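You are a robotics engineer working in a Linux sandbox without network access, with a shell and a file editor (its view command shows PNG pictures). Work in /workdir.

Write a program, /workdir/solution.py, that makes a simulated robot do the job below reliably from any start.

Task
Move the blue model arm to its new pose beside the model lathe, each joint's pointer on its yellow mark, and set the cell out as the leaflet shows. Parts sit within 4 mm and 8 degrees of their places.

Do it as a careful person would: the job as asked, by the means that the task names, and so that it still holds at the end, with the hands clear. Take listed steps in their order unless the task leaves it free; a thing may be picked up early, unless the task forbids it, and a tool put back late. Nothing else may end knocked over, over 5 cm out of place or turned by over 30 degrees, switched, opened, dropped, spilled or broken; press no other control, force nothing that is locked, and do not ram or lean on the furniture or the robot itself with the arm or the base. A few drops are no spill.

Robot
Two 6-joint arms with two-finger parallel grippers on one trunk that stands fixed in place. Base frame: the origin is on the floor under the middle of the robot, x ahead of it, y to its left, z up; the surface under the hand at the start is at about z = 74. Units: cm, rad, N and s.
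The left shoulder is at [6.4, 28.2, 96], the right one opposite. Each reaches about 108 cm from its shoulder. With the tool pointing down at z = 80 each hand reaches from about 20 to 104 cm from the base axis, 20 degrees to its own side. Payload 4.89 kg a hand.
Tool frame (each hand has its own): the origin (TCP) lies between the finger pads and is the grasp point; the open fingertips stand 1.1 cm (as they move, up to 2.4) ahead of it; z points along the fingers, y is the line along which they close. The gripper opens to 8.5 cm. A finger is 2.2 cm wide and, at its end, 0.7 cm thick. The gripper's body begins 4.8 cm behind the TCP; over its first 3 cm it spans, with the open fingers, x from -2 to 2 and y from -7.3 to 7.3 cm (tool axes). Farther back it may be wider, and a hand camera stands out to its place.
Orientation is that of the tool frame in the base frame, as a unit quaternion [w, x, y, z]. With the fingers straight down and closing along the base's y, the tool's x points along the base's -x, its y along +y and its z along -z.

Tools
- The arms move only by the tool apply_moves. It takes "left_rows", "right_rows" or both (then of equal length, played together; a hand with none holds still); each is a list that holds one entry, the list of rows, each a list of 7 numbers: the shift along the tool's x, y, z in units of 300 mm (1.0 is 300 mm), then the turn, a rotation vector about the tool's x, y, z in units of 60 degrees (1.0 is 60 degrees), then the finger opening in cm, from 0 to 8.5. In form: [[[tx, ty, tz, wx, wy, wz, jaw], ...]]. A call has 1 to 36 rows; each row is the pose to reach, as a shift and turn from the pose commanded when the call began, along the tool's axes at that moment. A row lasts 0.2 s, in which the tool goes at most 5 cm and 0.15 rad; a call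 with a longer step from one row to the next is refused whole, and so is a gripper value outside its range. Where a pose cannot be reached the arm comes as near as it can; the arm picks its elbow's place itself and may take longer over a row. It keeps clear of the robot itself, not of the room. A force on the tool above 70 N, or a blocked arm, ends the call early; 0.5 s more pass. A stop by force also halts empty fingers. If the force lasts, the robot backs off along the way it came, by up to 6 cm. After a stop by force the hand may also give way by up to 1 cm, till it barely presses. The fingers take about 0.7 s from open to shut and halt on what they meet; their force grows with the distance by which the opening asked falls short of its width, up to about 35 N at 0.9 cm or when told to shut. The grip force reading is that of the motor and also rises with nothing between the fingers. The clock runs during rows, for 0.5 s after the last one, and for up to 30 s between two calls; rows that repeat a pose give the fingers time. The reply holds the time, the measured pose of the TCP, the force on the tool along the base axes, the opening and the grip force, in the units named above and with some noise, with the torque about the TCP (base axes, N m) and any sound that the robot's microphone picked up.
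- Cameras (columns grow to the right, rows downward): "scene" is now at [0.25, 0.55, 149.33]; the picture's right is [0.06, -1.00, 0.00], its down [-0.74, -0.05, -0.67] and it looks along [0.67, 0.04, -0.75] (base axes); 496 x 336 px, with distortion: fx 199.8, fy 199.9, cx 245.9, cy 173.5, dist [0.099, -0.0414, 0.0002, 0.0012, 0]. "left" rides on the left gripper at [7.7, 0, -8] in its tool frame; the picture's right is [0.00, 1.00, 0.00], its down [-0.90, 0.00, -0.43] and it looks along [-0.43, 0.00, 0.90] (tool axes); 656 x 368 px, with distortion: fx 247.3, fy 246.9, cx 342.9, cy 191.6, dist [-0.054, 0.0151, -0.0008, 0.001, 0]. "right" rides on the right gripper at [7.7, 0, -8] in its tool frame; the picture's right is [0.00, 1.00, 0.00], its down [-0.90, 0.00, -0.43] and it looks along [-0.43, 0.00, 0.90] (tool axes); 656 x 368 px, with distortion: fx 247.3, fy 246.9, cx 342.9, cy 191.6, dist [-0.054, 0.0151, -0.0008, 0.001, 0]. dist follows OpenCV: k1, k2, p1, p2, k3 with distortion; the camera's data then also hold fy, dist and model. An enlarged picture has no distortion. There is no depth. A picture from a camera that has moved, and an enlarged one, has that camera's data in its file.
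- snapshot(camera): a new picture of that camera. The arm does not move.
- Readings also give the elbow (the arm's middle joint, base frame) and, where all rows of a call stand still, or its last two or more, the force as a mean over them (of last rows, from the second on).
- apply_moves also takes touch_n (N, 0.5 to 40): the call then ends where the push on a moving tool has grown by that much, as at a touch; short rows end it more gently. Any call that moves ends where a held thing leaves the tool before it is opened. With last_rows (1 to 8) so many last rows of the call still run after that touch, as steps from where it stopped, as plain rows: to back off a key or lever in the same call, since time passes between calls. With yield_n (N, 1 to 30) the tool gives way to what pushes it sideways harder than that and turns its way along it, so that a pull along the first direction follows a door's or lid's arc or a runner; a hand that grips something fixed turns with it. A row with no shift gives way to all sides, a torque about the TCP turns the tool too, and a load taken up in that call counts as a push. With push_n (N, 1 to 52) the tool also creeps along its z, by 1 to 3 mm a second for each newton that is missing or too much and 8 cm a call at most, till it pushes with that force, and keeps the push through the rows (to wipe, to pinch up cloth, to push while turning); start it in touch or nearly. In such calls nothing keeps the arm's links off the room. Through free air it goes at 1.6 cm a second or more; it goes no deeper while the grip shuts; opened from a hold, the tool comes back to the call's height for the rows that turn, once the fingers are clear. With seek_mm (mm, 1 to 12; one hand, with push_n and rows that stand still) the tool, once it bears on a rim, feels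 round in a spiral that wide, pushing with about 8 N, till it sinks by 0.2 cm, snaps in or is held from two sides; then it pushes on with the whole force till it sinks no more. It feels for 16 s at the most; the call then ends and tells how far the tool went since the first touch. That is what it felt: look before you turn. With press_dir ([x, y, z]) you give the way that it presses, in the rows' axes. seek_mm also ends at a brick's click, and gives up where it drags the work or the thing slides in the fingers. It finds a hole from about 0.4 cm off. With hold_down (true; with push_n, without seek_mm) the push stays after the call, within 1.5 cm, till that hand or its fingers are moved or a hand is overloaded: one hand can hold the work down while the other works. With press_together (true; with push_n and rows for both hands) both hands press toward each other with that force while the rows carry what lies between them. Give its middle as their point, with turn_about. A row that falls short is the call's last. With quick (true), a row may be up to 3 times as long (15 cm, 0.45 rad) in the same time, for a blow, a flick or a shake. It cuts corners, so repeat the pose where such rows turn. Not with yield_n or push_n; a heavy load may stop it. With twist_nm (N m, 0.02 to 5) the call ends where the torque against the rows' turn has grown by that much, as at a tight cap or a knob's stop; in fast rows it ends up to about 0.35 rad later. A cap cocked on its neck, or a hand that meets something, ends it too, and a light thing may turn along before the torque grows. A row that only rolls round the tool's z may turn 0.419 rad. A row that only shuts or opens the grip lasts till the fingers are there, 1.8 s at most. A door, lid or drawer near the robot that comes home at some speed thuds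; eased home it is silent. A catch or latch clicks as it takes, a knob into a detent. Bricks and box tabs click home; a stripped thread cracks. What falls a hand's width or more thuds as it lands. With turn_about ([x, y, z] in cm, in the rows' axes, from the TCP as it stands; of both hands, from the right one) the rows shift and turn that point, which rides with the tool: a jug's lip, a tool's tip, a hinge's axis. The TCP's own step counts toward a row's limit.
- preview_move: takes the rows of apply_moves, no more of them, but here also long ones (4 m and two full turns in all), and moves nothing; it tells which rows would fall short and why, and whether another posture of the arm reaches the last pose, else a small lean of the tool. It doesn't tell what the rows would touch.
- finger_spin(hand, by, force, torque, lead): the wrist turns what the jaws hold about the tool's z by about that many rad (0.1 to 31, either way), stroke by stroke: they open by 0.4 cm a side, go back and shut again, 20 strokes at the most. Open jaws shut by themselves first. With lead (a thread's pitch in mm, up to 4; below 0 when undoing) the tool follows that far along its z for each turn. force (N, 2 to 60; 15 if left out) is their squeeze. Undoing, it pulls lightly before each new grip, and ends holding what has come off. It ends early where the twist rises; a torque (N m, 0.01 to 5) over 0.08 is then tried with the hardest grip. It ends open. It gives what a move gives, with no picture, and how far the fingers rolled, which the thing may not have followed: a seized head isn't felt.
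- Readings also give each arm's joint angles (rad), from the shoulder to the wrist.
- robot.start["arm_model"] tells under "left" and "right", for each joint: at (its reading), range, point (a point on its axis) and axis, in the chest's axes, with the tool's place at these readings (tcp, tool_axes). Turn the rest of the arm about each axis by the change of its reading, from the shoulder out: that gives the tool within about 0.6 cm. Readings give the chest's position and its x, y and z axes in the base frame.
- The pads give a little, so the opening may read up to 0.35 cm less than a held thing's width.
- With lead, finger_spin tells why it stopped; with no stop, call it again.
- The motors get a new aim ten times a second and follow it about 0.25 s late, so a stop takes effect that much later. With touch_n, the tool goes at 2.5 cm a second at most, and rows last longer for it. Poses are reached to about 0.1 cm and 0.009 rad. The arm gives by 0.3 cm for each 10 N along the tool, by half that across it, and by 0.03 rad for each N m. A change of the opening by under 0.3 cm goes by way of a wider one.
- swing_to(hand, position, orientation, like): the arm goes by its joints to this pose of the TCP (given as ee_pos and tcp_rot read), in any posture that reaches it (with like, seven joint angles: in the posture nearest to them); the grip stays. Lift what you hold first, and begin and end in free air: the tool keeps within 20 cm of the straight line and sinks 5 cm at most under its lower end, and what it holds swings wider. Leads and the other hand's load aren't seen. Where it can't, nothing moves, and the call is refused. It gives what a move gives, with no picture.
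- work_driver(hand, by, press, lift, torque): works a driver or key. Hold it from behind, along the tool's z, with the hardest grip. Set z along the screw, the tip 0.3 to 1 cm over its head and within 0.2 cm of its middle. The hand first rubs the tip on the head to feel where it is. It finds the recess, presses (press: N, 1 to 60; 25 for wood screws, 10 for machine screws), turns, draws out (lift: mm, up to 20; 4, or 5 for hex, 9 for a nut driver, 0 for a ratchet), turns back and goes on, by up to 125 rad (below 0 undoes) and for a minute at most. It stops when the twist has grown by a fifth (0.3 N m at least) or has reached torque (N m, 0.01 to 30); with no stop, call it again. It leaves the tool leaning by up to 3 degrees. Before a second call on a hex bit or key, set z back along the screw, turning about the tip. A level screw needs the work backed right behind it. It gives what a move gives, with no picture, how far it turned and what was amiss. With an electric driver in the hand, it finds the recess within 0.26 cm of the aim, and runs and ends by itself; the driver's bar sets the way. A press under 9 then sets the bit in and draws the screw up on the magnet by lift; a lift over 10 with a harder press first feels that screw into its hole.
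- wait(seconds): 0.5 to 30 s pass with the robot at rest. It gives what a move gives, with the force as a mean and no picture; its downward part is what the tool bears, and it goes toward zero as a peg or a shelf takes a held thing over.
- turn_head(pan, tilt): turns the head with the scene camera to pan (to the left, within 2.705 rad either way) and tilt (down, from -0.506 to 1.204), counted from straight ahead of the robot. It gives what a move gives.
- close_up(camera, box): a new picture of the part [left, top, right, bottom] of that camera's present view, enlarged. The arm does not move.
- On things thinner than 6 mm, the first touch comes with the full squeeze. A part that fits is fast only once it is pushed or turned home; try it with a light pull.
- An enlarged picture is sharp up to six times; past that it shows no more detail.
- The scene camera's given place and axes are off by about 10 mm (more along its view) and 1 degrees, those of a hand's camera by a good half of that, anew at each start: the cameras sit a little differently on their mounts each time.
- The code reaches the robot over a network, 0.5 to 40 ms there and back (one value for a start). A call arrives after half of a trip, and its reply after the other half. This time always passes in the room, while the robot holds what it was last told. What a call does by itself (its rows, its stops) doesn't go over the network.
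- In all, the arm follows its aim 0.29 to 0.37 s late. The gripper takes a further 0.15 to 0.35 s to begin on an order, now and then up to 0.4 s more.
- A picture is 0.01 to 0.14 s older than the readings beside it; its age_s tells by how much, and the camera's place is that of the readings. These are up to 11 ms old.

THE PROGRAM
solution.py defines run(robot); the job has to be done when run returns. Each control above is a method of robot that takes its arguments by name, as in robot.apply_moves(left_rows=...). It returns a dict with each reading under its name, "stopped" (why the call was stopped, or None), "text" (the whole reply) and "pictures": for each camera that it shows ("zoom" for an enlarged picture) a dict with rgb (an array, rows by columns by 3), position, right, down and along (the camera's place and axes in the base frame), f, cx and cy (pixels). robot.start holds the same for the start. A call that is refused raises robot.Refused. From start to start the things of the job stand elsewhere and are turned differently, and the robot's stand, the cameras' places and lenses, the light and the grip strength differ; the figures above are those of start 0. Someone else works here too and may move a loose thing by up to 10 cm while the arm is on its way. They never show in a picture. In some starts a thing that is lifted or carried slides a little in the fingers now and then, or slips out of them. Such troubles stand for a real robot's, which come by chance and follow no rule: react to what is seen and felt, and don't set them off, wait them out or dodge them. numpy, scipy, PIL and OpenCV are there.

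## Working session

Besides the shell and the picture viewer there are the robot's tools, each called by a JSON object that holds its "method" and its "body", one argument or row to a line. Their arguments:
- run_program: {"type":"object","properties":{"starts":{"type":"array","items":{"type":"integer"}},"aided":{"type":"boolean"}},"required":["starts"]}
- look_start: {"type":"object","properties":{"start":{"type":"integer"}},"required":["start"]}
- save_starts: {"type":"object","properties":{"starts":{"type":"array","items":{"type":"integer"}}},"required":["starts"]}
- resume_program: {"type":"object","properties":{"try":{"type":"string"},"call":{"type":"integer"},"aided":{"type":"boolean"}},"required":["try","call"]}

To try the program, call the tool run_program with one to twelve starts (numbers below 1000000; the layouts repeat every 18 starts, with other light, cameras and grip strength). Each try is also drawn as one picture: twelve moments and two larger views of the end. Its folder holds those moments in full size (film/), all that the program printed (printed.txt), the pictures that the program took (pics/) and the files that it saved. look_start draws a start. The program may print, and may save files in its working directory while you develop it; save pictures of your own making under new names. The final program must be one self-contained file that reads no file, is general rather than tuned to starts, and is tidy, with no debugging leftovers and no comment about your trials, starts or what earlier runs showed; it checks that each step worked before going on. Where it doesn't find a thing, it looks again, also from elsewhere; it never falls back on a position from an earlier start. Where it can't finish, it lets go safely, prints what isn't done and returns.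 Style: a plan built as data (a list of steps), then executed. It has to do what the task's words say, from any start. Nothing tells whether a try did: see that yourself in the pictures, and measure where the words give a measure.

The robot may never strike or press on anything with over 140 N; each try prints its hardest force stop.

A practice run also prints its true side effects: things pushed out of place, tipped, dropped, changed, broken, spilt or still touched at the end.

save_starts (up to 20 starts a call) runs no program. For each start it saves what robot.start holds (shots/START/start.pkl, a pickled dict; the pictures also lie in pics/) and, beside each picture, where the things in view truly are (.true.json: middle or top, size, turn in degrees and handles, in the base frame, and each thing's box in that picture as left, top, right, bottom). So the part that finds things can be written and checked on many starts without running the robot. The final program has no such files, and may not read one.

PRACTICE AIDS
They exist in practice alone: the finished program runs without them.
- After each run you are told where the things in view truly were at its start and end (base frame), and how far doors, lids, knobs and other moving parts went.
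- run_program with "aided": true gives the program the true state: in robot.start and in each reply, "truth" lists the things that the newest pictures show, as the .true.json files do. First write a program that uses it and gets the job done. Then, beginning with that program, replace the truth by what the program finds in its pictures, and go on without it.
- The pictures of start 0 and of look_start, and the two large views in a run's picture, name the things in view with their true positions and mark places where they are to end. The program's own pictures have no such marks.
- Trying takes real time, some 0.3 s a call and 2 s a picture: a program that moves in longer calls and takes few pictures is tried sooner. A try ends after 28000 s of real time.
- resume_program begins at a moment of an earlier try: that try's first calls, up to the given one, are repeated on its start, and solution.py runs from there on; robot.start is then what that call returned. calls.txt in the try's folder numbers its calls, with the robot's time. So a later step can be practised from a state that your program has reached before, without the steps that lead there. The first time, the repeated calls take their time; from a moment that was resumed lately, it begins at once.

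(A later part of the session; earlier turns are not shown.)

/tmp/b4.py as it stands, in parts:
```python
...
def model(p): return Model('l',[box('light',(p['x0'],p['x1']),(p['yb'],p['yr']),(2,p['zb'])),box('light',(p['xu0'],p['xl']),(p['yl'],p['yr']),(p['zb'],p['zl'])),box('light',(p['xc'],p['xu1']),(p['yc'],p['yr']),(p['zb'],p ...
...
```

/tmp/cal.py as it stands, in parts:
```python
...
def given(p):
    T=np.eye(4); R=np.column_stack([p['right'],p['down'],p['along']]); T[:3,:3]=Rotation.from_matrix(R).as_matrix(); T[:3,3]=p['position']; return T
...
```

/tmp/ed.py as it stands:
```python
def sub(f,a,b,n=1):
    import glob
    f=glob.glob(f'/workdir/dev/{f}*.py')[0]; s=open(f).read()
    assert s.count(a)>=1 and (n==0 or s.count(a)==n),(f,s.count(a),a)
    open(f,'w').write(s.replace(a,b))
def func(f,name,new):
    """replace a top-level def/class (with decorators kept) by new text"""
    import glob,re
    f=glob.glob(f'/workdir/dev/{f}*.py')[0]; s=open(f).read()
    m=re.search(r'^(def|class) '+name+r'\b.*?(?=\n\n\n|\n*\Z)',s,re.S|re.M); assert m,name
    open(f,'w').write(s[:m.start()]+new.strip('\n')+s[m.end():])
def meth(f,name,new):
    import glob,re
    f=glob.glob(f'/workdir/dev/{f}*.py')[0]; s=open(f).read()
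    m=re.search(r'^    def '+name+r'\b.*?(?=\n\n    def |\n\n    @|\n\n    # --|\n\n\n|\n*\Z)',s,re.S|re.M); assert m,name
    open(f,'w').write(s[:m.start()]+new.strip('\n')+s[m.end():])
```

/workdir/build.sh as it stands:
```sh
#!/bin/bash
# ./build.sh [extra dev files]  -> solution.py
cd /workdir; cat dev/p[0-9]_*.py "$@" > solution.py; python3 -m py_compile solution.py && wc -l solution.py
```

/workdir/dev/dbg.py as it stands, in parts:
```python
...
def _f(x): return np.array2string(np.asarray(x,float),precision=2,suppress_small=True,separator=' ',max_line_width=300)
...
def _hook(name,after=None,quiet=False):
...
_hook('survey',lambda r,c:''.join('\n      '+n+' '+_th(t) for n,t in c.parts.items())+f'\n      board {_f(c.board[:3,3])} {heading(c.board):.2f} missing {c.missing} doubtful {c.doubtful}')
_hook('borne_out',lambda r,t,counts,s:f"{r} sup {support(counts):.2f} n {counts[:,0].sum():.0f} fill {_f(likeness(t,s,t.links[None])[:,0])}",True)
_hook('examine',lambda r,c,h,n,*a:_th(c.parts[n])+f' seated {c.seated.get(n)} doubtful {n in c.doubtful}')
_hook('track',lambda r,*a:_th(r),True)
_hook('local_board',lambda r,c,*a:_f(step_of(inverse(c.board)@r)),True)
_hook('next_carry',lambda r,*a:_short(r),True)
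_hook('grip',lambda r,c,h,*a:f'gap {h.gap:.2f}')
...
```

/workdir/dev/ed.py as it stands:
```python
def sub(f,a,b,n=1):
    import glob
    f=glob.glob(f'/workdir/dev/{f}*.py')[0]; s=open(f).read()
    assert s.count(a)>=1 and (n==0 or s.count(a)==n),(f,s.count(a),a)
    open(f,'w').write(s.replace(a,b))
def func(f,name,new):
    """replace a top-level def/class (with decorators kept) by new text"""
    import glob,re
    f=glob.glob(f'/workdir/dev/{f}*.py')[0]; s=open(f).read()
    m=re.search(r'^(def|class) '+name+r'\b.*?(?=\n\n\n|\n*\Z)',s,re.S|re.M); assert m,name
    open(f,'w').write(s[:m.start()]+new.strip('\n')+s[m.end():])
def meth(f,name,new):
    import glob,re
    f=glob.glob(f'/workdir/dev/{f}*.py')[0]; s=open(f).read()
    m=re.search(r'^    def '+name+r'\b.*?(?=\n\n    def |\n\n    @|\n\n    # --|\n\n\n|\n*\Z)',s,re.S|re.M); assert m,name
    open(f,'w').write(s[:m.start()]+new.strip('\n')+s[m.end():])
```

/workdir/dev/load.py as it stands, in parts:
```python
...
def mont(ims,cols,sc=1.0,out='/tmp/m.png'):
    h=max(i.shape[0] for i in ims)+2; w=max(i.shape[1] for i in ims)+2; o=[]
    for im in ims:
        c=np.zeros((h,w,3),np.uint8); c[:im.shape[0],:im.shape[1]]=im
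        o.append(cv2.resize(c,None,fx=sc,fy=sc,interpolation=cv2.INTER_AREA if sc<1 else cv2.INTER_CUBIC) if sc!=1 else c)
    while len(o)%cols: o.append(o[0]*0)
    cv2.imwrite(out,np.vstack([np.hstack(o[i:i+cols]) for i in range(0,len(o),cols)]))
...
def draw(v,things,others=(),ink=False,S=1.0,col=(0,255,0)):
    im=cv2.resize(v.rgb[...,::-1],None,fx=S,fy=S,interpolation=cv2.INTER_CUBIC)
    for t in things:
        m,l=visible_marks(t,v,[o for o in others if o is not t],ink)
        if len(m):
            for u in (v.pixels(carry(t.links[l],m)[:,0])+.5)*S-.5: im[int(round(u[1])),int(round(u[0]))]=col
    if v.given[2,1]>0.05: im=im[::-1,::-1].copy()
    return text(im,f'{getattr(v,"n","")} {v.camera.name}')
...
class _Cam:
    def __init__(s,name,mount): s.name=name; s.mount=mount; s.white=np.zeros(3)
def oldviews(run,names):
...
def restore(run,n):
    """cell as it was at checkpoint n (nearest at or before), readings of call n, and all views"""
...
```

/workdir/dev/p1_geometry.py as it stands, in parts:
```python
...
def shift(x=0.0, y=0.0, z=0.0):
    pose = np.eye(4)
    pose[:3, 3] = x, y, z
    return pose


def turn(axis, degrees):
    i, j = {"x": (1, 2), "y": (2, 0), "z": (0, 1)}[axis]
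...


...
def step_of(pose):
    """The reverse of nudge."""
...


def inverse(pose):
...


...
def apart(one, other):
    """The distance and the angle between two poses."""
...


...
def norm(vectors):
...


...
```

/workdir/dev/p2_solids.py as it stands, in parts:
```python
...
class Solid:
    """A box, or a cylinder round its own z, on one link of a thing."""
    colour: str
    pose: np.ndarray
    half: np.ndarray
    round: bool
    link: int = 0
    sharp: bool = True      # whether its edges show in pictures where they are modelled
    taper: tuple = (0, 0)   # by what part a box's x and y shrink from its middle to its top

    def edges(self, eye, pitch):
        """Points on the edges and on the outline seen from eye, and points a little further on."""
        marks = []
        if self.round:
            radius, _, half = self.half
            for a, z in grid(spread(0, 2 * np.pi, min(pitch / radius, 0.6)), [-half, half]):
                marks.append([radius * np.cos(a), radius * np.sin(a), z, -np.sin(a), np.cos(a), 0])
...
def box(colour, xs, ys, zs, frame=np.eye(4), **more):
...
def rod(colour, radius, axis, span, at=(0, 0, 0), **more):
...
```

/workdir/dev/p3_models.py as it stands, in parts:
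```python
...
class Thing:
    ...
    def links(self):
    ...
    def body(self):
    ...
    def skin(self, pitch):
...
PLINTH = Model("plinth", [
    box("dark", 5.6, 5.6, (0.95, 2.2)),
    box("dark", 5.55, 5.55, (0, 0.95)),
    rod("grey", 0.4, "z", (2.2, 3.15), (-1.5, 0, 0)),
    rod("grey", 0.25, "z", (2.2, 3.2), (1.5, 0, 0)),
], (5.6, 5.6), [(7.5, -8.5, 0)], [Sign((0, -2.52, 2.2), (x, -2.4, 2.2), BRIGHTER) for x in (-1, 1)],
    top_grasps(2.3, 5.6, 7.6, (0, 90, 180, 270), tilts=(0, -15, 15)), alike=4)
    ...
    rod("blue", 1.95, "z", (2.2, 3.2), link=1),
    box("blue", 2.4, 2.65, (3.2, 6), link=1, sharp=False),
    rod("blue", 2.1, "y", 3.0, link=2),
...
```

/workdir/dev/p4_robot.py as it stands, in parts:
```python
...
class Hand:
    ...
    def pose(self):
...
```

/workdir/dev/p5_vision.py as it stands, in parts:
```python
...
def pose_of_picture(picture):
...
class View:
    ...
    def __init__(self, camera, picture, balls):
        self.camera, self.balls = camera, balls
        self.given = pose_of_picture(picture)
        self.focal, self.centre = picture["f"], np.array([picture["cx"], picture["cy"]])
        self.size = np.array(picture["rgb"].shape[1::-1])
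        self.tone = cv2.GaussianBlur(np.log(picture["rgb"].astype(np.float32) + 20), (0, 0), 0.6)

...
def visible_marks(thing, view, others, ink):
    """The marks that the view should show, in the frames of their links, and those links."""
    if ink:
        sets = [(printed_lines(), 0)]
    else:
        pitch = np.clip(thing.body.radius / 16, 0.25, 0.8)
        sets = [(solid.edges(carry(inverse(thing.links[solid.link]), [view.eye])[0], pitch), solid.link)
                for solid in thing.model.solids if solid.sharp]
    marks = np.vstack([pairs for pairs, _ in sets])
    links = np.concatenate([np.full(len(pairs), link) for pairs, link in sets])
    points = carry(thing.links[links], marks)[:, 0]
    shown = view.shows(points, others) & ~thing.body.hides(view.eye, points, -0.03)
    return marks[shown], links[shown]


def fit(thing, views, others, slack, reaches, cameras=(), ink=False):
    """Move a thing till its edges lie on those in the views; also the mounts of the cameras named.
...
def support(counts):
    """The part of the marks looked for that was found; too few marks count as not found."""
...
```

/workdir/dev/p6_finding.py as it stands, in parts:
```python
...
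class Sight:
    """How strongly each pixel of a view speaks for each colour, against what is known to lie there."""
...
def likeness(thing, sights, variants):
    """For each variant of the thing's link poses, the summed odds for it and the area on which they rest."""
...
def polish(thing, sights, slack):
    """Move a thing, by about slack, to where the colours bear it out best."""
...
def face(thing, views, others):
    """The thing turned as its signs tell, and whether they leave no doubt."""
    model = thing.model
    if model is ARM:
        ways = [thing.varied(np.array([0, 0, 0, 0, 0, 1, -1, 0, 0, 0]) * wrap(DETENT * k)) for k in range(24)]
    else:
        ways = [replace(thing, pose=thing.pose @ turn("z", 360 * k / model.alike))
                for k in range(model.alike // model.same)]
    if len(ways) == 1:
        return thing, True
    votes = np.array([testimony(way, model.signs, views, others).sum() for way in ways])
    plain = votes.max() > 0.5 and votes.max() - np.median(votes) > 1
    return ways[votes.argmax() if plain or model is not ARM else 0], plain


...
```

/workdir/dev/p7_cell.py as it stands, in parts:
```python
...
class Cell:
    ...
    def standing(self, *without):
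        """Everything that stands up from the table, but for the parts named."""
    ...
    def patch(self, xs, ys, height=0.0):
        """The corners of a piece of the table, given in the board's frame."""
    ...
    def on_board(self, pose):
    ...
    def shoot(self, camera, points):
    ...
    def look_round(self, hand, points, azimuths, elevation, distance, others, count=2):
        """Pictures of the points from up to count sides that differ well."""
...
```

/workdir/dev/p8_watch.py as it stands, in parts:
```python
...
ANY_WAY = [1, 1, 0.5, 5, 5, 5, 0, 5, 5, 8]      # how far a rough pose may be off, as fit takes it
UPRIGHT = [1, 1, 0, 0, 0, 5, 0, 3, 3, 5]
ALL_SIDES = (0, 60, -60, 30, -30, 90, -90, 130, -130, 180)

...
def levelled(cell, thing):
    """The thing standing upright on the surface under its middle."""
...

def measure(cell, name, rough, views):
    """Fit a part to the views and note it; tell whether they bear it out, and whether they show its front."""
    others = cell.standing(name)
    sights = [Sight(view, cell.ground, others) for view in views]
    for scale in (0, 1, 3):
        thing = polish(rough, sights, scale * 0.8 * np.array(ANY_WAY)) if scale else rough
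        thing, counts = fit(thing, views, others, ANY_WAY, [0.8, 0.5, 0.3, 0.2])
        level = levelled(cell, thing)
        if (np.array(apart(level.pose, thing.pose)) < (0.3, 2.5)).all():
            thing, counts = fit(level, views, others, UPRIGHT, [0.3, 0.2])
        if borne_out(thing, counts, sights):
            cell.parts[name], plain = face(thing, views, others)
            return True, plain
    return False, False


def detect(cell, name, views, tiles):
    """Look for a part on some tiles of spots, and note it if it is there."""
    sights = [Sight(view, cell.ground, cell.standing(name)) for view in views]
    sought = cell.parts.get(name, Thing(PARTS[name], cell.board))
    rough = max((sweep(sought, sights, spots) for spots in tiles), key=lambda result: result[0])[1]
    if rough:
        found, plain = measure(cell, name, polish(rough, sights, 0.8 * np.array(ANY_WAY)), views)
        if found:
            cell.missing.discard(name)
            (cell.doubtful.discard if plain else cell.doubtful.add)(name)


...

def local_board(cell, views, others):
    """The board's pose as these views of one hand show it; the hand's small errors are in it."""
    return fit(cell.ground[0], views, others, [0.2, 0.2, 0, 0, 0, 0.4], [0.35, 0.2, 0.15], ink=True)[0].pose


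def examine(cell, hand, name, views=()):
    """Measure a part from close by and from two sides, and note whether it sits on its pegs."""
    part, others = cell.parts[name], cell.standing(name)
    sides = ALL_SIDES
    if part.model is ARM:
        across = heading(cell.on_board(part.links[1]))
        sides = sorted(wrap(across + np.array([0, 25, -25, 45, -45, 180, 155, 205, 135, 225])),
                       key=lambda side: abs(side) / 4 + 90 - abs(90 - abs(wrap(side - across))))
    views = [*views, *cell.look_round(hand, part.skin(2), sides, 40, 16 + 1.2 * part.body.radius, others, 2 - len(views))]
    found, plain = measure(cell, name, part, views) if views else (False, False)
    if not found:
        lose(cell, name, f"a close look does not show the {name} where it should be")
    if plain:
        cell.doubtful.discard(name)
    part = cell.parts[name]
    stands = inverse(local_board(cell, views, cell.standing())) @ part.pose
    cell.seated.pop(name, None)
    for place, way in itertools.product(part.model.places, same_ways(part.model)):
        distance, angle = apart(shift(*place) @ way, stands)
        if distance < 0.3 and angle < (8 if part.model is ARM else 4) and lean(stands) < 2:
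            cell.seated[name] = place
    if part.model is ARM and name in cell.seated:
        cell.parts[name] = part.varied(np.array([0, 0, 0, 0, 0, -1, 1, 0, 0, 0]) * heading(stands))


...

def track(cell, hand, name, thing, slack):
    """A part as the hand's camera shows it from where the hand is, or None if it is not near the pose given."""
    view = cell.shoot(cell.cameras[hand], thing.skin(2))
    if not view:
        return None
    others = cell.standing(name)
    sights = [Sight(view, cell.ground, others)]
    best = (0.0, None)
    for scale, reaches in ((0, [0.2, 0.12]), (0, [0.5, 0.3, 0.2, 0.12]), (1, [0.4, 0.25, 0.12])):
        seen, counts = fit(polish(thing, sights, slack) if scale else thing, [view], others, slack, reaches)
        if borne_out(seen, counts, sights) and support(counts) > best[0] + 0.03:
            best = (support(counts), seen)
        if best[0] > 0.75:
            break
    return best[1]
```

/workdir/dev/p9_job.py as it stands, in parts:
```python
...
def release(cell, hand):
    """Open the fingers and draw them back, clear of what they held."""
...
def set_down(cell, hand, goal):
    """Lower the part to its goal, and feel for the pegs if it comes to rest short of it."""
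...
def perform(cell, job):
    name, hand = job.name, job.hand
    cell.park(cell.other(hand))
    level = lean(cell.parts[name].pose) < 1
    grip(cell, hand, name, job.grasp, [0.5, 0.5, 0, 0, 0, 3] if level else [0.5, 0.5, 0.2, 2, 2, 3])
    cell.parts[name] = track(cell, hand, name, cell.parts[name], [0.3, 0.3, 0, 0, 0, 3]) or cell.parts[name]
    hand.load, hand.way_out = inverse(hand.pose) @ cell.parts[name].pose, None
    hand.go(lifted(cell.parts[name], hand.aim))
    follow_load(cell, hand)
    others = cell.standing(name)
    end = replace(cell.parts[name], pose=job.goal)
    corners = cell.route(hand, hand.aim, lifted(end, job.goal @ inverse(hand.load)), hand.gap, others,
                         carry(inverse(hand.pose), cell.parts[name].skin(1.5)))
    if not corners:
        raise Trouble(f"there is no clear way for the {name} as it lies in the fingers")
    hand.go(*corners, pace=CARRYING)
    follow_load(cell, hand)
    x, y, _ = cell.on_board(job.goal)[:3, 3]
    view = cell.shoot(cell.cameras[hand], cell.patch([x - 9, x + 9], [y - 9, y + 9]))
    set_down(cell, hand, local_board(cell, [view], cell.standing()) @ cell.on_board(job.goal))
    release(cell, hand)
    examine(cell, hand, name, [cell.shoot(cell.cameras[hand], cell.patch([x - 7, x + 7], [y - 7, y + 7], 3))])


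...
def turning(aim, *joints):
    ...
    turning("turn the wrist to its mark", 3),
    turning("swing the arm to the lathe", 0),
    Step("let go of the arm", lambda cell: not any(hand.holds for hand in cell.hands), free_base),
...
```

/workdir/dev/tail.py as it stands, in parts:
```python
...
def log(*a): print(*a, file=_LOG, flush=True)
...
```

```bash
cd /workdir; cat > /tmp/e1.py <<'EOF'
exec(open('/workdir/dev/ed.py').read())
sub('p5','''        self.given = pose_of_picture(picture)
''','''        self.given = pose_of_picture(picture)
        if camera.hand:     # the hand's reading tells the camera's place better than the picture does
            self.given[:3, 3] = camera.hand.pose[:3, 3] - self.given[:3, :3] @ inverse(camera.seat)[:3, 3]
''')
sub('p8','''def local_board(cell, views, others):
    """The board's pose as these views of one hand show it; the hand's small errors are in it."""
    return fit(cell.ground[0], views, others, [0.2, 0.2, 0, 0, 0, 0.4], [0.35, 0.2, 0.15], ink=True)[0].pose


''','')
sub('p8','inverse(local_board(cell, views, cell.standing())) @ part.pose','cell.on_board(part.pose)')
sub('p9','''    x, y, _ = cell.on_board(job.goal)[:3, 3]
    view = cell.shoot(cell.cameras[hand], cell.patch([x - 9, x + 9], [y - 9, y + 9]))
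    set_down(cell, hand, local_board(cell, [view], cell.standing()) @ cell.on_board(job.goal))
    release(cell, hand)
    examine(cell, hand, name, [cell.shoot(cell.cameras[hand], cell.patch([x - 7, x + 7], [y - 7, y + 7], 3))])
''','''    set_down(cell, hand, job.goal)
    release(cell, hand)
    examine(cell, hand, name)
''')
sub('p8','def examine(cell, hand, name, views=()):','def examine(cell, hand, name):')
sub('p8','views = [*views, *cell.look_round(hand, part.skin(2), sides, 40, 16 + 1.2 * part.body.radius, others, 2 - len(views))]','views = cell.look_round(hand, part.skin(2), sides, 40, 16 + 1.2 * part.body.radius, others)')
sub('dbg',"_hook('local_board',lambda r,c,*a:_f(step_of(inverse(c.board)@r)),True)\n",'')
EOF
python3 /tmp/e1.py; sed -i "s/def __init__(s,name,mount): s.name=name;/def __init__(s,name,mount): s.hand=None; s.name=name;/" dev/load.py; rm /tmp/cal_*.pkl; ./build.sh dev/dbg.py dev/tail.py
```

```text
1816 solution.py
```

{"method": "run_program", "body": {
  "starts": [0,1],
  "aided": true
}}

```text
start 0: the program ran to its end; ended at 359 s after 127 calls; force stops 0; side effects: none; picture: runs/015_start0/film.png
truly, at the start (base frame, cm): model plinth middle [51.5, -25.1, 75.6], turned 116.0 degrees; model station middle [55.7, -38.9, 77.9], turned -74.0 degrees; model drilling machine middle [65.9, -25.5, 82.2], turned 112.0 degrees; model magazine middle [81.8, 33.2, 77.5], turned 146.0 degrees; model fence middle [59.6, 35.9, 79.0], turned -88.0 degrees; model fence middle [66.1, 45.2, 79.0], turned -111.0 degrees; blue model arm middle [58.7, 17.3, 76.3], turned -83.0 degrees; model forearm middle [58.6, 18.5, 87.9], turned to 60.0 degrees (shut -75.0, open 60.0); model upper arm middle [58.3, 20.6, 86.9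], turned to -30.0 degrees (shut -60.0, open 75.0); model wrist middle [59.3, 12.8, 84.0], turned to 15.0 degrees (shut -90.0, open 90.0); model turret middle [58.7, 17.3, 80.3], turned to 0.0 degrees (shut -165.0, open 165.0)
truly, at the end (base frame, cm): model plinth middle [55.5, -2.5, 76.8], turned -90.0 degrees; model station middle [55.7, -38.9, 77.9], turned -74.0 degrees; model drilling machine middle [65.9, -25.5, 82.2], turned 112.0 degrees; model magazine middle [81.8, 33.2, 77.5], turned 146.0 degrees; model fence middle [59.6, 35.9, 79.0], turned -88.0 degrees; model fence middle [66.1, 45.2, 79.0], turned -111.0 degrees; blue model arm middle [58.7, 17.3, 76.3], turned -83.0 degrees; model upper arm middle [58.3, 20.6, 86.9], turned to -30.0 degrees (shut -60.0, open 75.0); model forearm middle [58.6, 18.5, 87.9], turned to 60.0 degrees (shut -75.0, open 60.0)
truly, parts that move: model forearm turns from -75 (shut) to 60 (open) degrees: 60 at the start, 60 to 60 on the way, 60 at the end; model upper arm turns from -60 (shut) to 75 (open) degrees: -30 at the start, -30 to -30 on the way, -30 at the end; model wrist turns from -90 (shut) to 90 (open) degrees: 15 at the start, 15 to 15 on the way, 15 at the end; model turret turns from -165 (shut) to 165 (open) degrees: 0 at the start, 0 to 0 on the way, 0 at the end
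set the plinth on its pegs: neither hand has a clear way to take the plinth to its place
set the plinth on its pegs: neither hand has a clear way to take the plinth to its place
set the plinth on its pegs: neither hand has a clear way to take the plinth to its place
set the plinth on its pegs: neither hand has a clear way to take the plinth to its place
set the plinth on its pegs: neither hand has a clear way to take the plinth to its place
Not done: set the plinth on its pegs; set the arm on the plinth; read the yellow marks; turn the shoulder and the elbow to their marks; turn the wrist to its mark; swing the arm to the lathe; let go of the arm; set the station on its pegs; set the drill on its pegs; set the magazine on its pegs; set the right fence on its pegs; set the left fence on its pegs; look the cell over

start 1: the program ran to its end; ended at 1939 s after 695 calls; force stops 0; side effects: none; picture: runs/015_start1/film.png
truly, at the start (base frame, cm): model plinth middle [70.6, -31.9, 75.6], turned 64.0 degrees; model station middle [65.9, -41.1, 77.9], turned 14.0 degrees; model drilling machine middle [76.9, -43.0, 82.2], turned 65.0 degrees; model magazine middle [52.0, 26.7, 77.5], turned -142.0 degrees; model fence middle [75.0, 24.8, 79.0], turned -119.0 degrees; model fence middle [62.8, 28.9, 79.0], turned -117.0 degrees; blue model arm middle [58.5, 6.0, 76.3], turned -49.0 degrees; model forearm middle [57.7, 6.9, 87.9], turned to 60.0 degrees (shut -75.0, open 60.0); model upper arm middle [56.3, 8.5, 86.9], turned to -30.0 degrees (shut -60.0, open 75.0); model wrist middle [61.5, 2.6, 84.0], turned to 15.0 degrees (shut -90.0, open 90.0); model turret middle [58.5, 6.0, 80.3], turned to 0.0 degrees (shut -165.0, open 165.0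)
truly, at the end (base frame, cm): model plinth middle [55.5, -12.5, 76.8], turned -90.0 degrees; model station middle [61.5, -20.0, 79.1], turned -90.0 degrees; model drilling machine middle [76.9, -43.0, 82.2], turned 65.0 degrees; model magazine middle [52.0, 26.7, 77.5], turned -142.0 degrees; model fence middle [75.0, 24.8, 79.0], turned -119.0 degrees; model fence middle [62.8, 28.9, 79.0], turned -117.0 degrees; blue model arm middle [55.6, -12.5, 78.5], turned -90.0 degrees
truly, parts that move: model forearm turns from -75 (shut) to 60 (open) degrees: 60 at the start, 15.2 to 60 on the way, 17.3 at the end; model upper arm turns from -60 (shut) to 75 (open) degrees: -30 at the start, -30.1 to 30.6 on the way, 30.4 at the end; model wrist turns from -90 (shut) to 90 (open) degrees: 15 at the start, -48.7 to 15.2 on the way, -44.8 at the end; model turret turns from -165 (shut) to 165 (open) degrees: 0 at the start, -0.4 to 135.1 on the way, 135 at the end
set the station on its pegs: a close look does not show the station where it should be
find the parts: no picture shows the station
find the parts: no picture shows the station
find the parts: no picture shows the station
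find the parts: no picture shows the station
find the parts: no picture shows the station
find the parts: no picture shows the station
find the parts: no picture shows the station
find the parts: no picture shows the station
find the parts: no picture shows the station
find the parts: no picture shows the station
find the parts: no picture shows the station
find the parts: no picture shows the station
Not done: find the parts; set the plinth on its pegs; set the arm on the plinth; read the yellow marks; turn the shoulder and the elbow to their marks; turn the wrist to its mark; swing the arm to the lathe; let go of the arm; set the station on its pegs; set the drill on its pegs; set the magazine on its pegs; set the right fence on its pegs; set the left fence on its pegs; look the cell over
```

```bash
cd /workdir; cat > dev/lg.sh <<'EOF'
#!/bin/bash
# lg.sh RUN from to : compact log
awk -v a=${2:-0} -v b=${3:-99999} '$1+0>=a && $1+0<=b' /workdir/runs/$1/log.txt | sed -E 's/ t *[0-9.]+ c *[0-9]+ +/ /; s/  +/ /g; s/ true tilt 0//; s/; the commanded pos.*//; s/stopped in row/row/; s/< borne_out/bo/' | cut -c1-${W:-200}
EOF
chmod +x dev/lg.sh; dev/lg.sh 015_start0 36 70 | head -60; tail -1 runs/015_start*/log.txt
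```

```text
 36 < next_carry [plinth left g6 to [ 7.5 -8.5 0. ] 0 cost -3.0]
 36 > perform [plinth left g6 to [ 7.5 -8.5 0. ] 0 cost -3.0]
 36 > grip left plinth
 40 bo True sup 0.98 n 164 fill [67.21 33.87]
 40 < track plinth [ 30.15 -12.48 -1.2 ] yaw -154.1 lean 0.0 ERR [ 0.03 -0.02 0. -0.18]
 42 send left 9 {'touch_n': 12} True miss [-0.16 -0.01 -0.08] 0.1 F [-0.6 0.9 -0.8] gap 7.65 
 43 bo True sup 0.98 n 162 fill [65.49 33.4 ]
 43 < track plinth [ 30.14 -12.5 -1.2 ] yaw -154.0 lean 0.0 ERR [ 0.01 -0.01 0. -0.06]
 44 < grip gap 5.61
 45 bo True sup 0.96 n 162 fill [63.53 32.08]
 45 < track plinth [ 30.19 -12.59 -1.2 ] yaw -154.1 lean 0.0 ERR [ 0.02 -0.05 0. -0.17]
 46 send left 10 {} True miss [-0.12 -0.09 -0.12] 0.1 F [ 0.6 0.1 -1.8] gap 5.61 
 46 > follow_load left
 47 bo True sup 0.98 n 162 fill [64.21 32.11]
 47 < track plinth [ 30.32 -12.56 2.05] yaw -154.1 lean 0.1 ERR [ 0.05 -0.09 -0.05 -0.15]
 48 send left 21 {} True miss [-0.09 0.09 -0.03] 0.3 F [ 0.6 -0.9 -1.7] gap 5.61 
 49 send left 24 {} True miss [0.16 0.1 0.08] 0.2 F [ 0.7 0.1 -3. ] gap 5.61 
 49 > follow_load left
 50 bo True sup 0.95 n 200 fill [62.25 32.2 ]
 50 < track plinth [ 7.4 -8.34 2.29] yaw -0.1 lean 0.0 ERR [-0.02 0.13 -0.11 -0.16]
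 50 > set_down left
 51 send left 5 {} True miss [ 0.14 -0.01 0. ] 0.1 F [-0.1 1.1 -0.4] gap 5.61 
 52 send left 8 {'touch_n': 8} False miss [ 0.02 -0.03 0.89] 0.1 F [-0.3 0.5 -1. ] gap 5.61 row 5 (left hand): the force on the tool changed by as much as was asked
 53 send left 5 {'push_n': 10, 'seek_mm': 4} False miss [-0.06 0.04 -0.67] 0.4 F [-0.3 -0.6 1.2] gap 5.61 row 5 (left hand): it sank and bears again, or is held from two sides
 53 < set_down off goal [-0.02 -0.04 -0.08 -0.05 0.39 0.03]
 53 > release left
 55 > examine left plinth
 63 bo True sup 0.59 n 432 fill [114.65 66.09]
 63 < examine plinth [ 7.57 -8.46 -0.22] yaw -90.8 lean 12.0 ERR [ 0.07 -0.04 -0.22 -90.83] seated None doubtful False
 63 === STEP set the plinth on its pegs
 63 > set_out plinth (7.5, -8.5, 0)
 63 > review
 66 < next_carry [plinth left g6 to [ 7.5 -8.5 0. ] 0 cost -2.2]
 66 > perform [plinth left g6 to [ 7.5 -8.5 0. ] 0 cost -2.2]
 66 > grip left plinth
 70 bo True sup 0.65 n 193 fill [51.47 34.44]
 70 bo True sup 0.66 n 193 fill [51.1 34.44]
 70 bo True sup 0.65 n 193 fill [51.96 34.5 ]
 70 < track plinth [ 7.58 -8.55 -0.11] yaw -90.6 lean 10.8 ERR [ -0.03 -0.04 -0.11 -90.6 ]tail: option used in invalid context -- 1
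```

```bash
cd /workdir; dev/lg.sh 015_start1 95 260 | grep -v ' bo True' | head -150
```

```text
 95 < read_dial 2 15.0
 96 < read_dial 3 -45.0
 99 < read_dial 0 135.0
 99 === STEP turn the shoulder and the elbow to their marks
 99 > turn_joints [1, 2]
 99 > steady_base
 100 > grip left arm
 104 < track arm [ 7.6 -8.4 2.26] yaw 0.0 lean 0.0 [ 0.4 -29.82 59.75 15.85] ERR [ 0.05 -0.1 0.06 -0. ] trueJ [ 0.2 -29.9 60. 15.1]
 106 send left 18 {'touch_n': 12} True miss [0.1 0.08 0.04] 0.2 F [ 0.1 0.1 -0.6] gap 8.02 
 107 < track arm [ 7.54 -8.47 2.26] yaw 0.0 lean 0.0 [ 0.4 -29.82 59.75 15.85] ERR [-0.02 -0.04 0.06 -0. ] trueJ [ 0.2 -29.9 60. 15.1]
 108 < grip gap 5.60
 108 < joint_path [[ 0.4 -29.82 59.75 15.85] [ 0.4 30. 15. 15.85]]
 108 < best_lead 0
 108 > grip right arm
 112 < track arm [ 7.5 -8.5 2.25] yaw 0.0 lean 0.0 [ 0.48 -30.21 59.87 16.37] ERR [-0.05 -0. 0.05 -0. ] trueJ [ 0.1 -30.1 60. 15.1]
 114 send right 12 {'touch_n': 12} True miss [-0.03 -0.02 -0.01] 0.4 F [-0.1 -0.1 -0.7] gap 4.06 
 115 < track arm [ 7.51 -8.53 2.25] yaw 0.0 lean 0.0 [ 0.39 -30.07 59.95 17.18] ERR [-0.08 -0.01 0.05 -0. ] trueJ [ 0.1 -30.1 60. 15.1]
 116 < grip gap 1.61
 116 > lead right
 117 send right 21 {'touch_n': 40} True miss [-0.03 -0.01 0.01] 0.4 F [ 1.8 -0.6 1.9] gap 1.61 heard: click, click, click, click
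 117 > release right
 119 > examine right arm
 124 < examine arm [ 7.47 -8.46 2.2 ] yaw 0.0 lean 0.0 [ 0.56 30.14 15.16 16.33] ERR [-0.01 0.03 0. -0. ] trueJ [-0.1 30.3 15.4 15.1] seated (7.5, -8.5, 2.2) doubtful False
 124 === STEP turn the wrist to its mark
 124 > turn_joints [3]
 124 > steady_base
 124 < joint_path [[ 0.56 30.14 15.16 16.33] [ 0.56 30.14 15.16 -45. ]]
 124 < best_lead 2
 124 > grip right arm
 128 < track arm [ 7.47 -8.51 2.22] yaw 0.0 lean 0.0 [ 0.12 30.4 15.35 17.12] ERR [-0.06 0.02 0.02 -0. ] trueJ [-0.1 30.4 15.5 15.1]
 130 send right 11 {'touch_n': 12} True miss [-0. -0.1 0.06] 0.2 F [-0.8 -0.3 -0.2] gap 4.02 
 131 bo False sup 0.90 n 105 fill [20.39 34.82]
 131 bo False sup 0.91 n 105 fill [20.39 34.81]
 131 < track arm [ 7.2 -8.43 2.12] yaw 0.0 lean 0.0 [-0.19 29.95 16.57 13.56] ERR [ 0.02 0.3 -0.08 -0. ] trueJ [-0.1 30.5 15.5 15.1]
 132 < grip gap 2.08
 132 > lead right
 133 send right 30 {'touch_n': 40} True miss [ 0.03 -0.08 0.01] 0.3 F [-0.1 -0.7 -0.7] gap 2.08 heard: click, click, click
 133 > release right
 135 > examine right arm
 140 < examine arm [ 7.42 -8.37 2.2 ] yaw 0.0 lean 0.0 [ 0.09 29.33 16.25 -39.94] ERR [ 0.08 0.08 0. -0. ] trueJ [ -0.1 29.4 16.6 -42.2] seated (7.5, -8.5, 2.2) doubtful False
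 140 === STEP turn the wrist to its mark
 140 > turn_joints [3]
 140 > steady_base
 140 < joint_path [[ 0.09 29.33 16.25 -39.94] [ 0.09 29.33 16.25 -45. ]]
 140 < best_lead 2
 140 > grip right arm
 144 < track arm [ 7.44 -8.49 2.2 ] yaw 0.0 lean 0.0 [ 0.06 29.47 16.26 -39.19] ERR [-0.04 0.06 -0. -0. ] trueJ [ -0.1 29.8 16.6 -42.4]
 146 send right 11 {'touch_n': 12} True miss [ 0. 0.02 -0.01] 0.1 F [-0.2 0. 0. ] gap 4.05 
 147 < track arm [ 7.45 -8.52 2.18] yaw 0.0 lean 0.0 [ 0.14 29.76 16.38 -38.73] ERR [-0.07 0.05 -0.02 -0. ] trueJ [ -0.1 30. 16.7 -42.6]
 148 < grip gap 2.05
 148 > lead right
 149 send right 7 {'touch_n': 40} True miss [-0.04 -0.03 0.03] 0.1 F [ 0.1 0.4 -0.2] gap 2.05 heard: click
 149 > release right
 151 > examine right arm
 156 < examine arm [ 7.47 -8.44 2.2 ] yaw 0.0 lean 0.0 [ 0.41 30.22 16.18 -44.93] ERR [ 0.01 0.02 0. -0. ] trueJ [ -0.2 30.4 16.4 -47.6] seated (7.5, -8.5, 2.2) doubtful False
 156 === STEP swing the arm to the lathe
 156 > turn_joints [0]
 156 > steady_base
 156 < joint_path [[ 0.41 30.22 16.18 -44.93] [ 0.41 0.22 16.18 -44.93] [125. 0.22 16.18 -44.93] [125. 30.22 16.18 -44.93] [135. 30.22 16.18 -44.93]]
 156 < best_lead 1
 156 > grip right arm
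 160 < track arm [ 7.47 -8.44 2.16] yaw 0.0 lean 0.0 [ 0.15 30.61 16.24 -44.5 ] ERR [ 0.01 0.02 -0.04 -0. ] trueJ [ -0.1 30.5 16.4 -46.5]
 162 send right 12 {'touch_n': 12} True miss [-0.05 -0.02 -0.01] 0.1 F [-0.7 0.1 -0.8] gap 4.03 heard: click
 163 < track arm [ 7.49 -8.45 2.11] yaw 0.0 lean 0.0 [ 0.06 30.83 15.87 -44.02] ERR [ 0. 0.01 -0.09 -0. ] trueJ [ -0.1 30.5 16.4 -45.6]
 164 < grip gap 1.56
 164 > lead right
 165 send right 17 {'touch_n': 40} True miss [ 0.01 0.02 -0.03] 0.2 F [-0.8 -1.1 -0.6] gap 1.56 heard: click, click
 166 send right 28 {'touch_n': 40} True miss [-0.08 0.01 -0.03] 0.1 F [ 1.5 -0.2 0.4] gap 1.56 heard: click, click, click, click
 167 send right 31 {'touch_n': 40} True miss [ 0.01 -0.01 -0.02] 0.3 F [0.8 0.5 0. ] gap 1.56 heard: click, click, click, click
 168 send right 17 {'touch_n': 40} True miss [0. 0.01 0.02] 0.2 F [ 1.4 -0.1 1.6] gap 1.56 heard: click, click
 169 send right 9 {'touch_n': 40} True miss [-0.05 0.01 -0.02] 0.5 F [2.3 0.7 1.8] gap 1.56 heard: click
 169 > release right
 171 > examine right arm
 177 < examine arm [ 7.47 -8.47 2.2 ] yaw -0.0 lean 0.0 [135.01 30.34 17.02 -44.37] ERR [-0.02 0.03 0. -0. ] trueJ [135. 30.4 17.2 -44.8] seated (7.5, -8.5, 2.2) doubtful False
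 177 === STEP let go of the arm
 177 > free_base
 177 > let_go
 177 > release left
 181 > examine right arm
 187 < examine arm [ 7.46 -8.46 2.2 ] yaw -0.0 lean 0.0 [134.91 30.23 17.17 -43.7 ] ERR [-0.01 0.04 0. -0. ] trueJ [135. 30.4 17.3 -44.8] seated (7.5, -8.5, 2.2) doubtful False
 187 === STEP set the station on its pegs
 187 > set_out station (15, -2.5, 0)
 187 > review
 189 < next_carry [station right g2 to [15. -2.5 0. ] -0 cost -1.1]
 189 > perform [station right g2 to [15. -2.5 0. ] -0 cost -1.1]
 189 > grip right station
 193 < track station [36.14 1.85 -1.2 ] yaw 104.3 lean 0.0 ERR [-0. -0.05 0. 0.27]
 195 send right 12 {'touch_n': 12} True miss [0.01 0.03 0. ] 0.2 F [-0.2 0.1 -0.6] gap 7.02 
 196 < track station [36.17 1.84 -1.2 ] yaw 104.2 lean 0.0 ERR [-0.01 -0.07 0. 0.21]
 197 < grip gap 4.98
 198 < track station [36.17 1.83 -1.2 ] yaw 104.1 lean 0.0 ERR [-0.02 -0.07 0. 0.14]
 199 send right 10 {} True miss [ 0.03 0.09 -0.01] 0.2 F [ 0.4 0.5 -0.3] gap 4.98 
 199 > follow_load right
 200 < track station [36.07 1.85 2.15] yaw 104.2 lean 0.2 ERR [-0.01 0.02 -0.05 0.16]
 201 send right 31 {} True miss [ 0.02 0.03 -0.03] 0.3 F [-0.2 0. -0.6] gap 4.98 
 201 > follow_load right
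 202 < track station [14.95 -2.47 2.17] yaw 0.1 lean 0.3 ERR [-0.02 0.05 0.07 0.1 ]
 202 > set_down right
 203 send right 5 {} True miss [ 0.02 0.03 -0.03] 0.3 F [ 0.3 -0.5 -0.8] gap 4.98 
 204 send right 8 {'touch_n': 8} False miss [0. 0.08 0.28] 0.2 F [-0.7 0.6 0.3] gap 4.98 row 7 (right hand): the force on the tool changed by as much as was asked
 204 < set_down off goal [-0.07 0.02 -0.02 0.16 -0.09 0.16]
 204 > release right
 206 > examine right station
 214 bo False sup 0.96 n 544 fill [32.42 99.86]
 214 bo False sup 0.96 n 544 fill [32.42 99.85]
 214 bo False sup 0.96 n 544 fill [32.16 99.85]
 214 TROUBLE in examine a close look does not show the station where it should be
 214 > let_go
 214 === STEP find the parts
 214 > find_missing
 221 bo False sup 0.53 n 749 fill [ 40.24 141.98]
 221 bo False sup 0.52 n 748 fill [ 39.3 142.56]
 221 bo False sup 0.52 n 748 fill [ 39.36 142.82]
 255 bo False sup 0.42 n 2618 fill [225.05 491.44]
 255 bo False sup 0.50 n 2668 fill [219.67 494.42]
 255 bo False sup 0.50 n 2670 fill [220.16 495.67]
 255 TROUBLE in find_missing no picture shows the station
 255 > let_go
 255 === STEP find the parts
 255 > find_missing
```

```bash
cd /workdir; cat > /tmp/c5.py <<'EOF'
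exec(open('/workdir/dev/load.py').read())
ims=[]
c,V=restore('015_start0',63); t=c.parts['plinth']
ims+=[draw(v,[t]) for n,v in V.items() if 55<n<=63]
c,V=restore('015_start1',214); t=c.parts['station']
ims+=[draw(v,[t]) for n,v in V.items() if 206<n<=214]
ims+=[draw(V[n],[]) for n in (131,202)]
mont(ims,2,0.9)
EOF
python3 /tmp/c5.py
```

```text
(no output)
```

View /tmp/m.png

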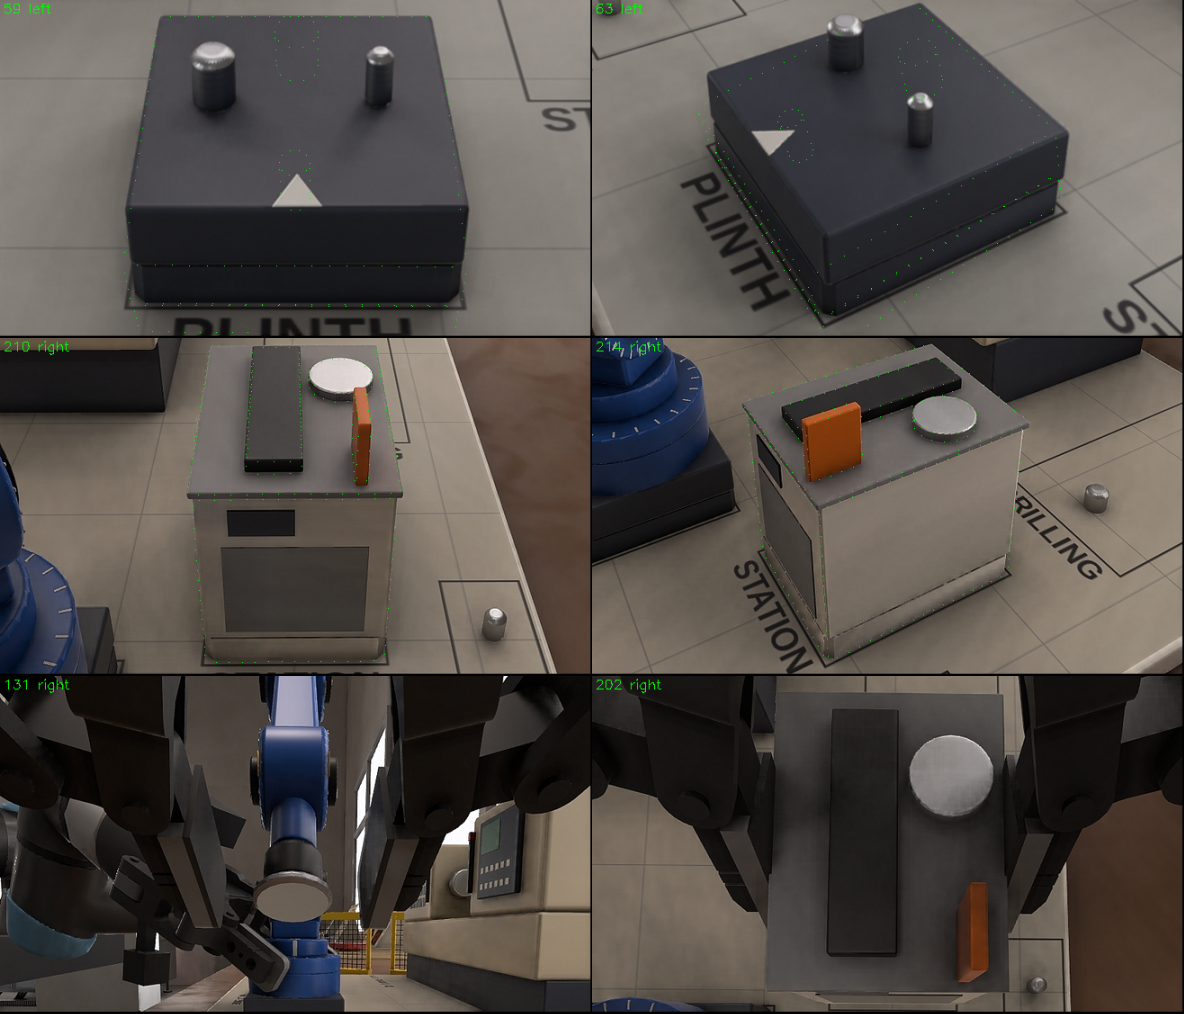

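```bash
cd /workdir; cat > /tmp/e1.py <<'EOF'
exec(open('/workdir/dev/ed.py').read())
func('p8','borne_out','''
def credit(thing, counts, sights):
    """The support that a thing's edges give it, or zero unless its edges and colours together bear it out."""
    odds, area = likeness(thing, sights, thing.links[None])[:, 0]
    enough = 0.0 if support(counts) > SURE else 0.6 * area
    return support(counts) if support(counts) > 0.4 and odds > enough else 0.0


def refine(rough, sights, others, slack, scales):
    """Fit a thing from its rough pose, searching ever more widely till it fits well: its credit, and the thing."""
    best = (0.0, None)
    for scale, reaches in [(0, [0.2, 0.12]), *[(scale, [0.5, 0.3, 0.2, 0.12]) for scale in scales]]:
        thing = polish(rough, sights, scale * np.array(slack)) if scale else rough
        thing, counts = fit(thing, [sight.view for sight in sights], others, slack, reaches)
        worth = credit(thing, counts, sights)
        if worth > best[0] + 0.03:
            best = (worth, thing)
        if best[0] > SURE:
            break
    return best
''')
func('p8','measure','''
def measure(cell, name, rough, views):
    """Fit a part to the views and note it; tell how well they bear it out, and whether they show its front."""
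    others = cell.standing(name)
    sights = [Sight(view, cell.ground, others) for view in views]
    worth, thing = refine(levelled(cell, rough), sights, others, UPRIGHT, [0])
    if worth < SURE:
        more, free = refine(rough, sights, others, ANY_WAY, [0, 0.8, 2.4])
        if more > worth + 0.03:
            worth, thing = more, free
            if (np.array(apart(levelled(cell, free).pose, free.pose)) < (0.3, 2.5)).all():
                thing = fit(levelled(cell, free), views, others, UPRIGHT, [0.3, 0.2, 0.12])[0]
    if not worth:
        return 0.0, False
    cell.parts[name], plain = face(thing, views, others)
    return worth, plain
''')
func('p8','track','''
def track(cell, hand, name, thing, slack):
    """A part as the hand's camera shows it from where the hand is, or None if it is not near the pose given."""
    view, others = cell.shoot(cell.cameras[hand], thing.skin(2)), cell.standing(name)
    return view and refine(thing, [Sight(view, cell.ground, others)], others, slack, [0, 1])[1]
''')
sub('p8','''        found, plain = measure(cell, name, polish(rough, sights, 0.8 * np.array(ANY_WAY)), views)
        if found:
            cell.missing.discard(name)
            (cell.doubtful.discard if plain else cell.doubtful.add)(name)''','''        worth, plain = measure(cell, name, polish(rough, sights, 0.8 * np.array(ANY_WAY)), views)
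        if worth:
            cell.missing.discard(name)
            (cell.doubtful.discard if plain and worth > 0.55 else cell.doubtful.add)(name)''')
sub('p8','''    found, plain = measure(cell, name, part, views) if views else (False, False)
    if not found:''','''    worth, plain = measure(cell, name, part, views) if views else (0.0, False)
    if not worth:''')
sub('p8','ALL_SIDES =','SURE = 0.75     # the part of its edges that leaves no doubt of a thing\nALL_SIDES =')
sub('dbg',"_hook('borne_out',","_hook('credit',")
sub('dbg','f"{r} sup','f"{r>0} sup')
sub('p9','turning("swing the arm to the lathe", 0)','turning("swing the arm to the lathe", 0, 1, 2)')
EOF
python3 /tmp/e1.py; sed -i 's/< borne_out/< credit/' dev/lg.sh; cat > /tmp/c5.py <<'EOF'
exec(open('/workdir/dev/load.py').read())
c,V=restore('015_start0',63); t=replace(c.parts['plinth'],pose=c.board@shift(7.48,-8.54,-.08)@turn('y',.4))
print(measure(c,'plinth',t,[V[59],V[63]]),step_of(c.on_board(c.parts['plinth'].pose)))
c,V=restore('015_start1',214); t=c.parts['station']
print(measure(c,'station',t,[V[210],V[214]]),step_of(c.on_board(c.parts['station'].pose)))
EOF
python3 /tmp/c5.py; dev/lg.sh 015_start0 35 35 | head -20; ./build.sh dev/dbg.py dev/tail.py; tail -qn1 runs/015_start*/log.txt
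```

```text
(np.float64(0.9808102345415778), np.True_) [ 7.525 -8.496  0.     0.     0.     0.062]
(np.float64(0.9699248120300752), np.False_) [14.936 -2.5    0.     0.     0.    -0.14 ]
 35 < borne_out True sup 0.86 n 675 fill [1406.59 792.77]
 35 < borne_out True sup 0.71 n 2164 fill [1230.18 680.17]
 35 < borne_out True sup 0.73 n 1177 fill [299.98 177.81]
 35 < borne_out True sup 0.74 n 985 fill [299.13 167.03]
 35 < borne_out True sup 0.62 n 934 fill [319.7 189.82]
 35 < borne_out True sup 0.57 n 1085 fill [344.93 177.83]
 35 < borne_out True sup 0.81 n 1885 fill [193.48 137.48]
 35 < survey 
 35 === STEP set the plinth on its pegs
 35 > set_out plinth (7.5, -8.5, 0)
 35 > review
1823 solution.py
real 279 cpu 108
real 1357 cpu 303
```

```bash
cd /workdir; cat > /tmp/e1.py <<'EOF'
exec(open('/workdir/dev/ed.py').read())
sub('p2','    sharp: bool = True      # whether its edges show in pictures where they are modelled\n','    fine: float = 0.0       # how many pixels a cm a picture needs to show its edges\n')
sub('p3','sharp=False','fine=np.inf',0)
sub('p3','''    box("dark", 5.6, 5.6, (0.95, 2.2)),
    box("dark", 5.55, 5.55, (0, 0.95)),
    rod("grey", 0.4, "z", (2.2, 3.15), (-1.5, 0, 0)),
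    rod("grey", 0.25, "z", (2.2, 3.2), (1.5, 0, 0)),
''','''    box("dark", 5.6, 5.6, (0, 2.2)),
    box("dark", 5.6, 5.6, (0.94, 0.96), fine=20),
    rod("grey", 0.4, "z", (2.2, 3.15), (-1.5, 0, 0), fine=20),
    rod("grey", 0.25, "z", (2.2, 3.2), (1.5, 0, 0), fine=20),
''')
sub('p5','for solid in thing.model.solids if solid.sharp]','for solid in thing.model.solids if solid.fine < view.focal / norm(thing.body.middle - view.eye)]')
sub('p6','votes.max() - np.median(votes) > 1\n','votes.max() - np.median(np.sort(votes)[:-1]) > 0.9\n')
EOF
python3 /tmp/e1.py; python3 /tmp/c5.py; ./build.sh dev/dbg.py dev/tail.py
```

```text
(np.float64(0.976545842217484), np.True_) [ 7.52  -8.484  0.     0.     0.     0.033]
(np.float64(0.9699248120300752), np.True_) [14.936 -2.5    0.     0.     0.    -0.14 ]
1823 solution.py
```

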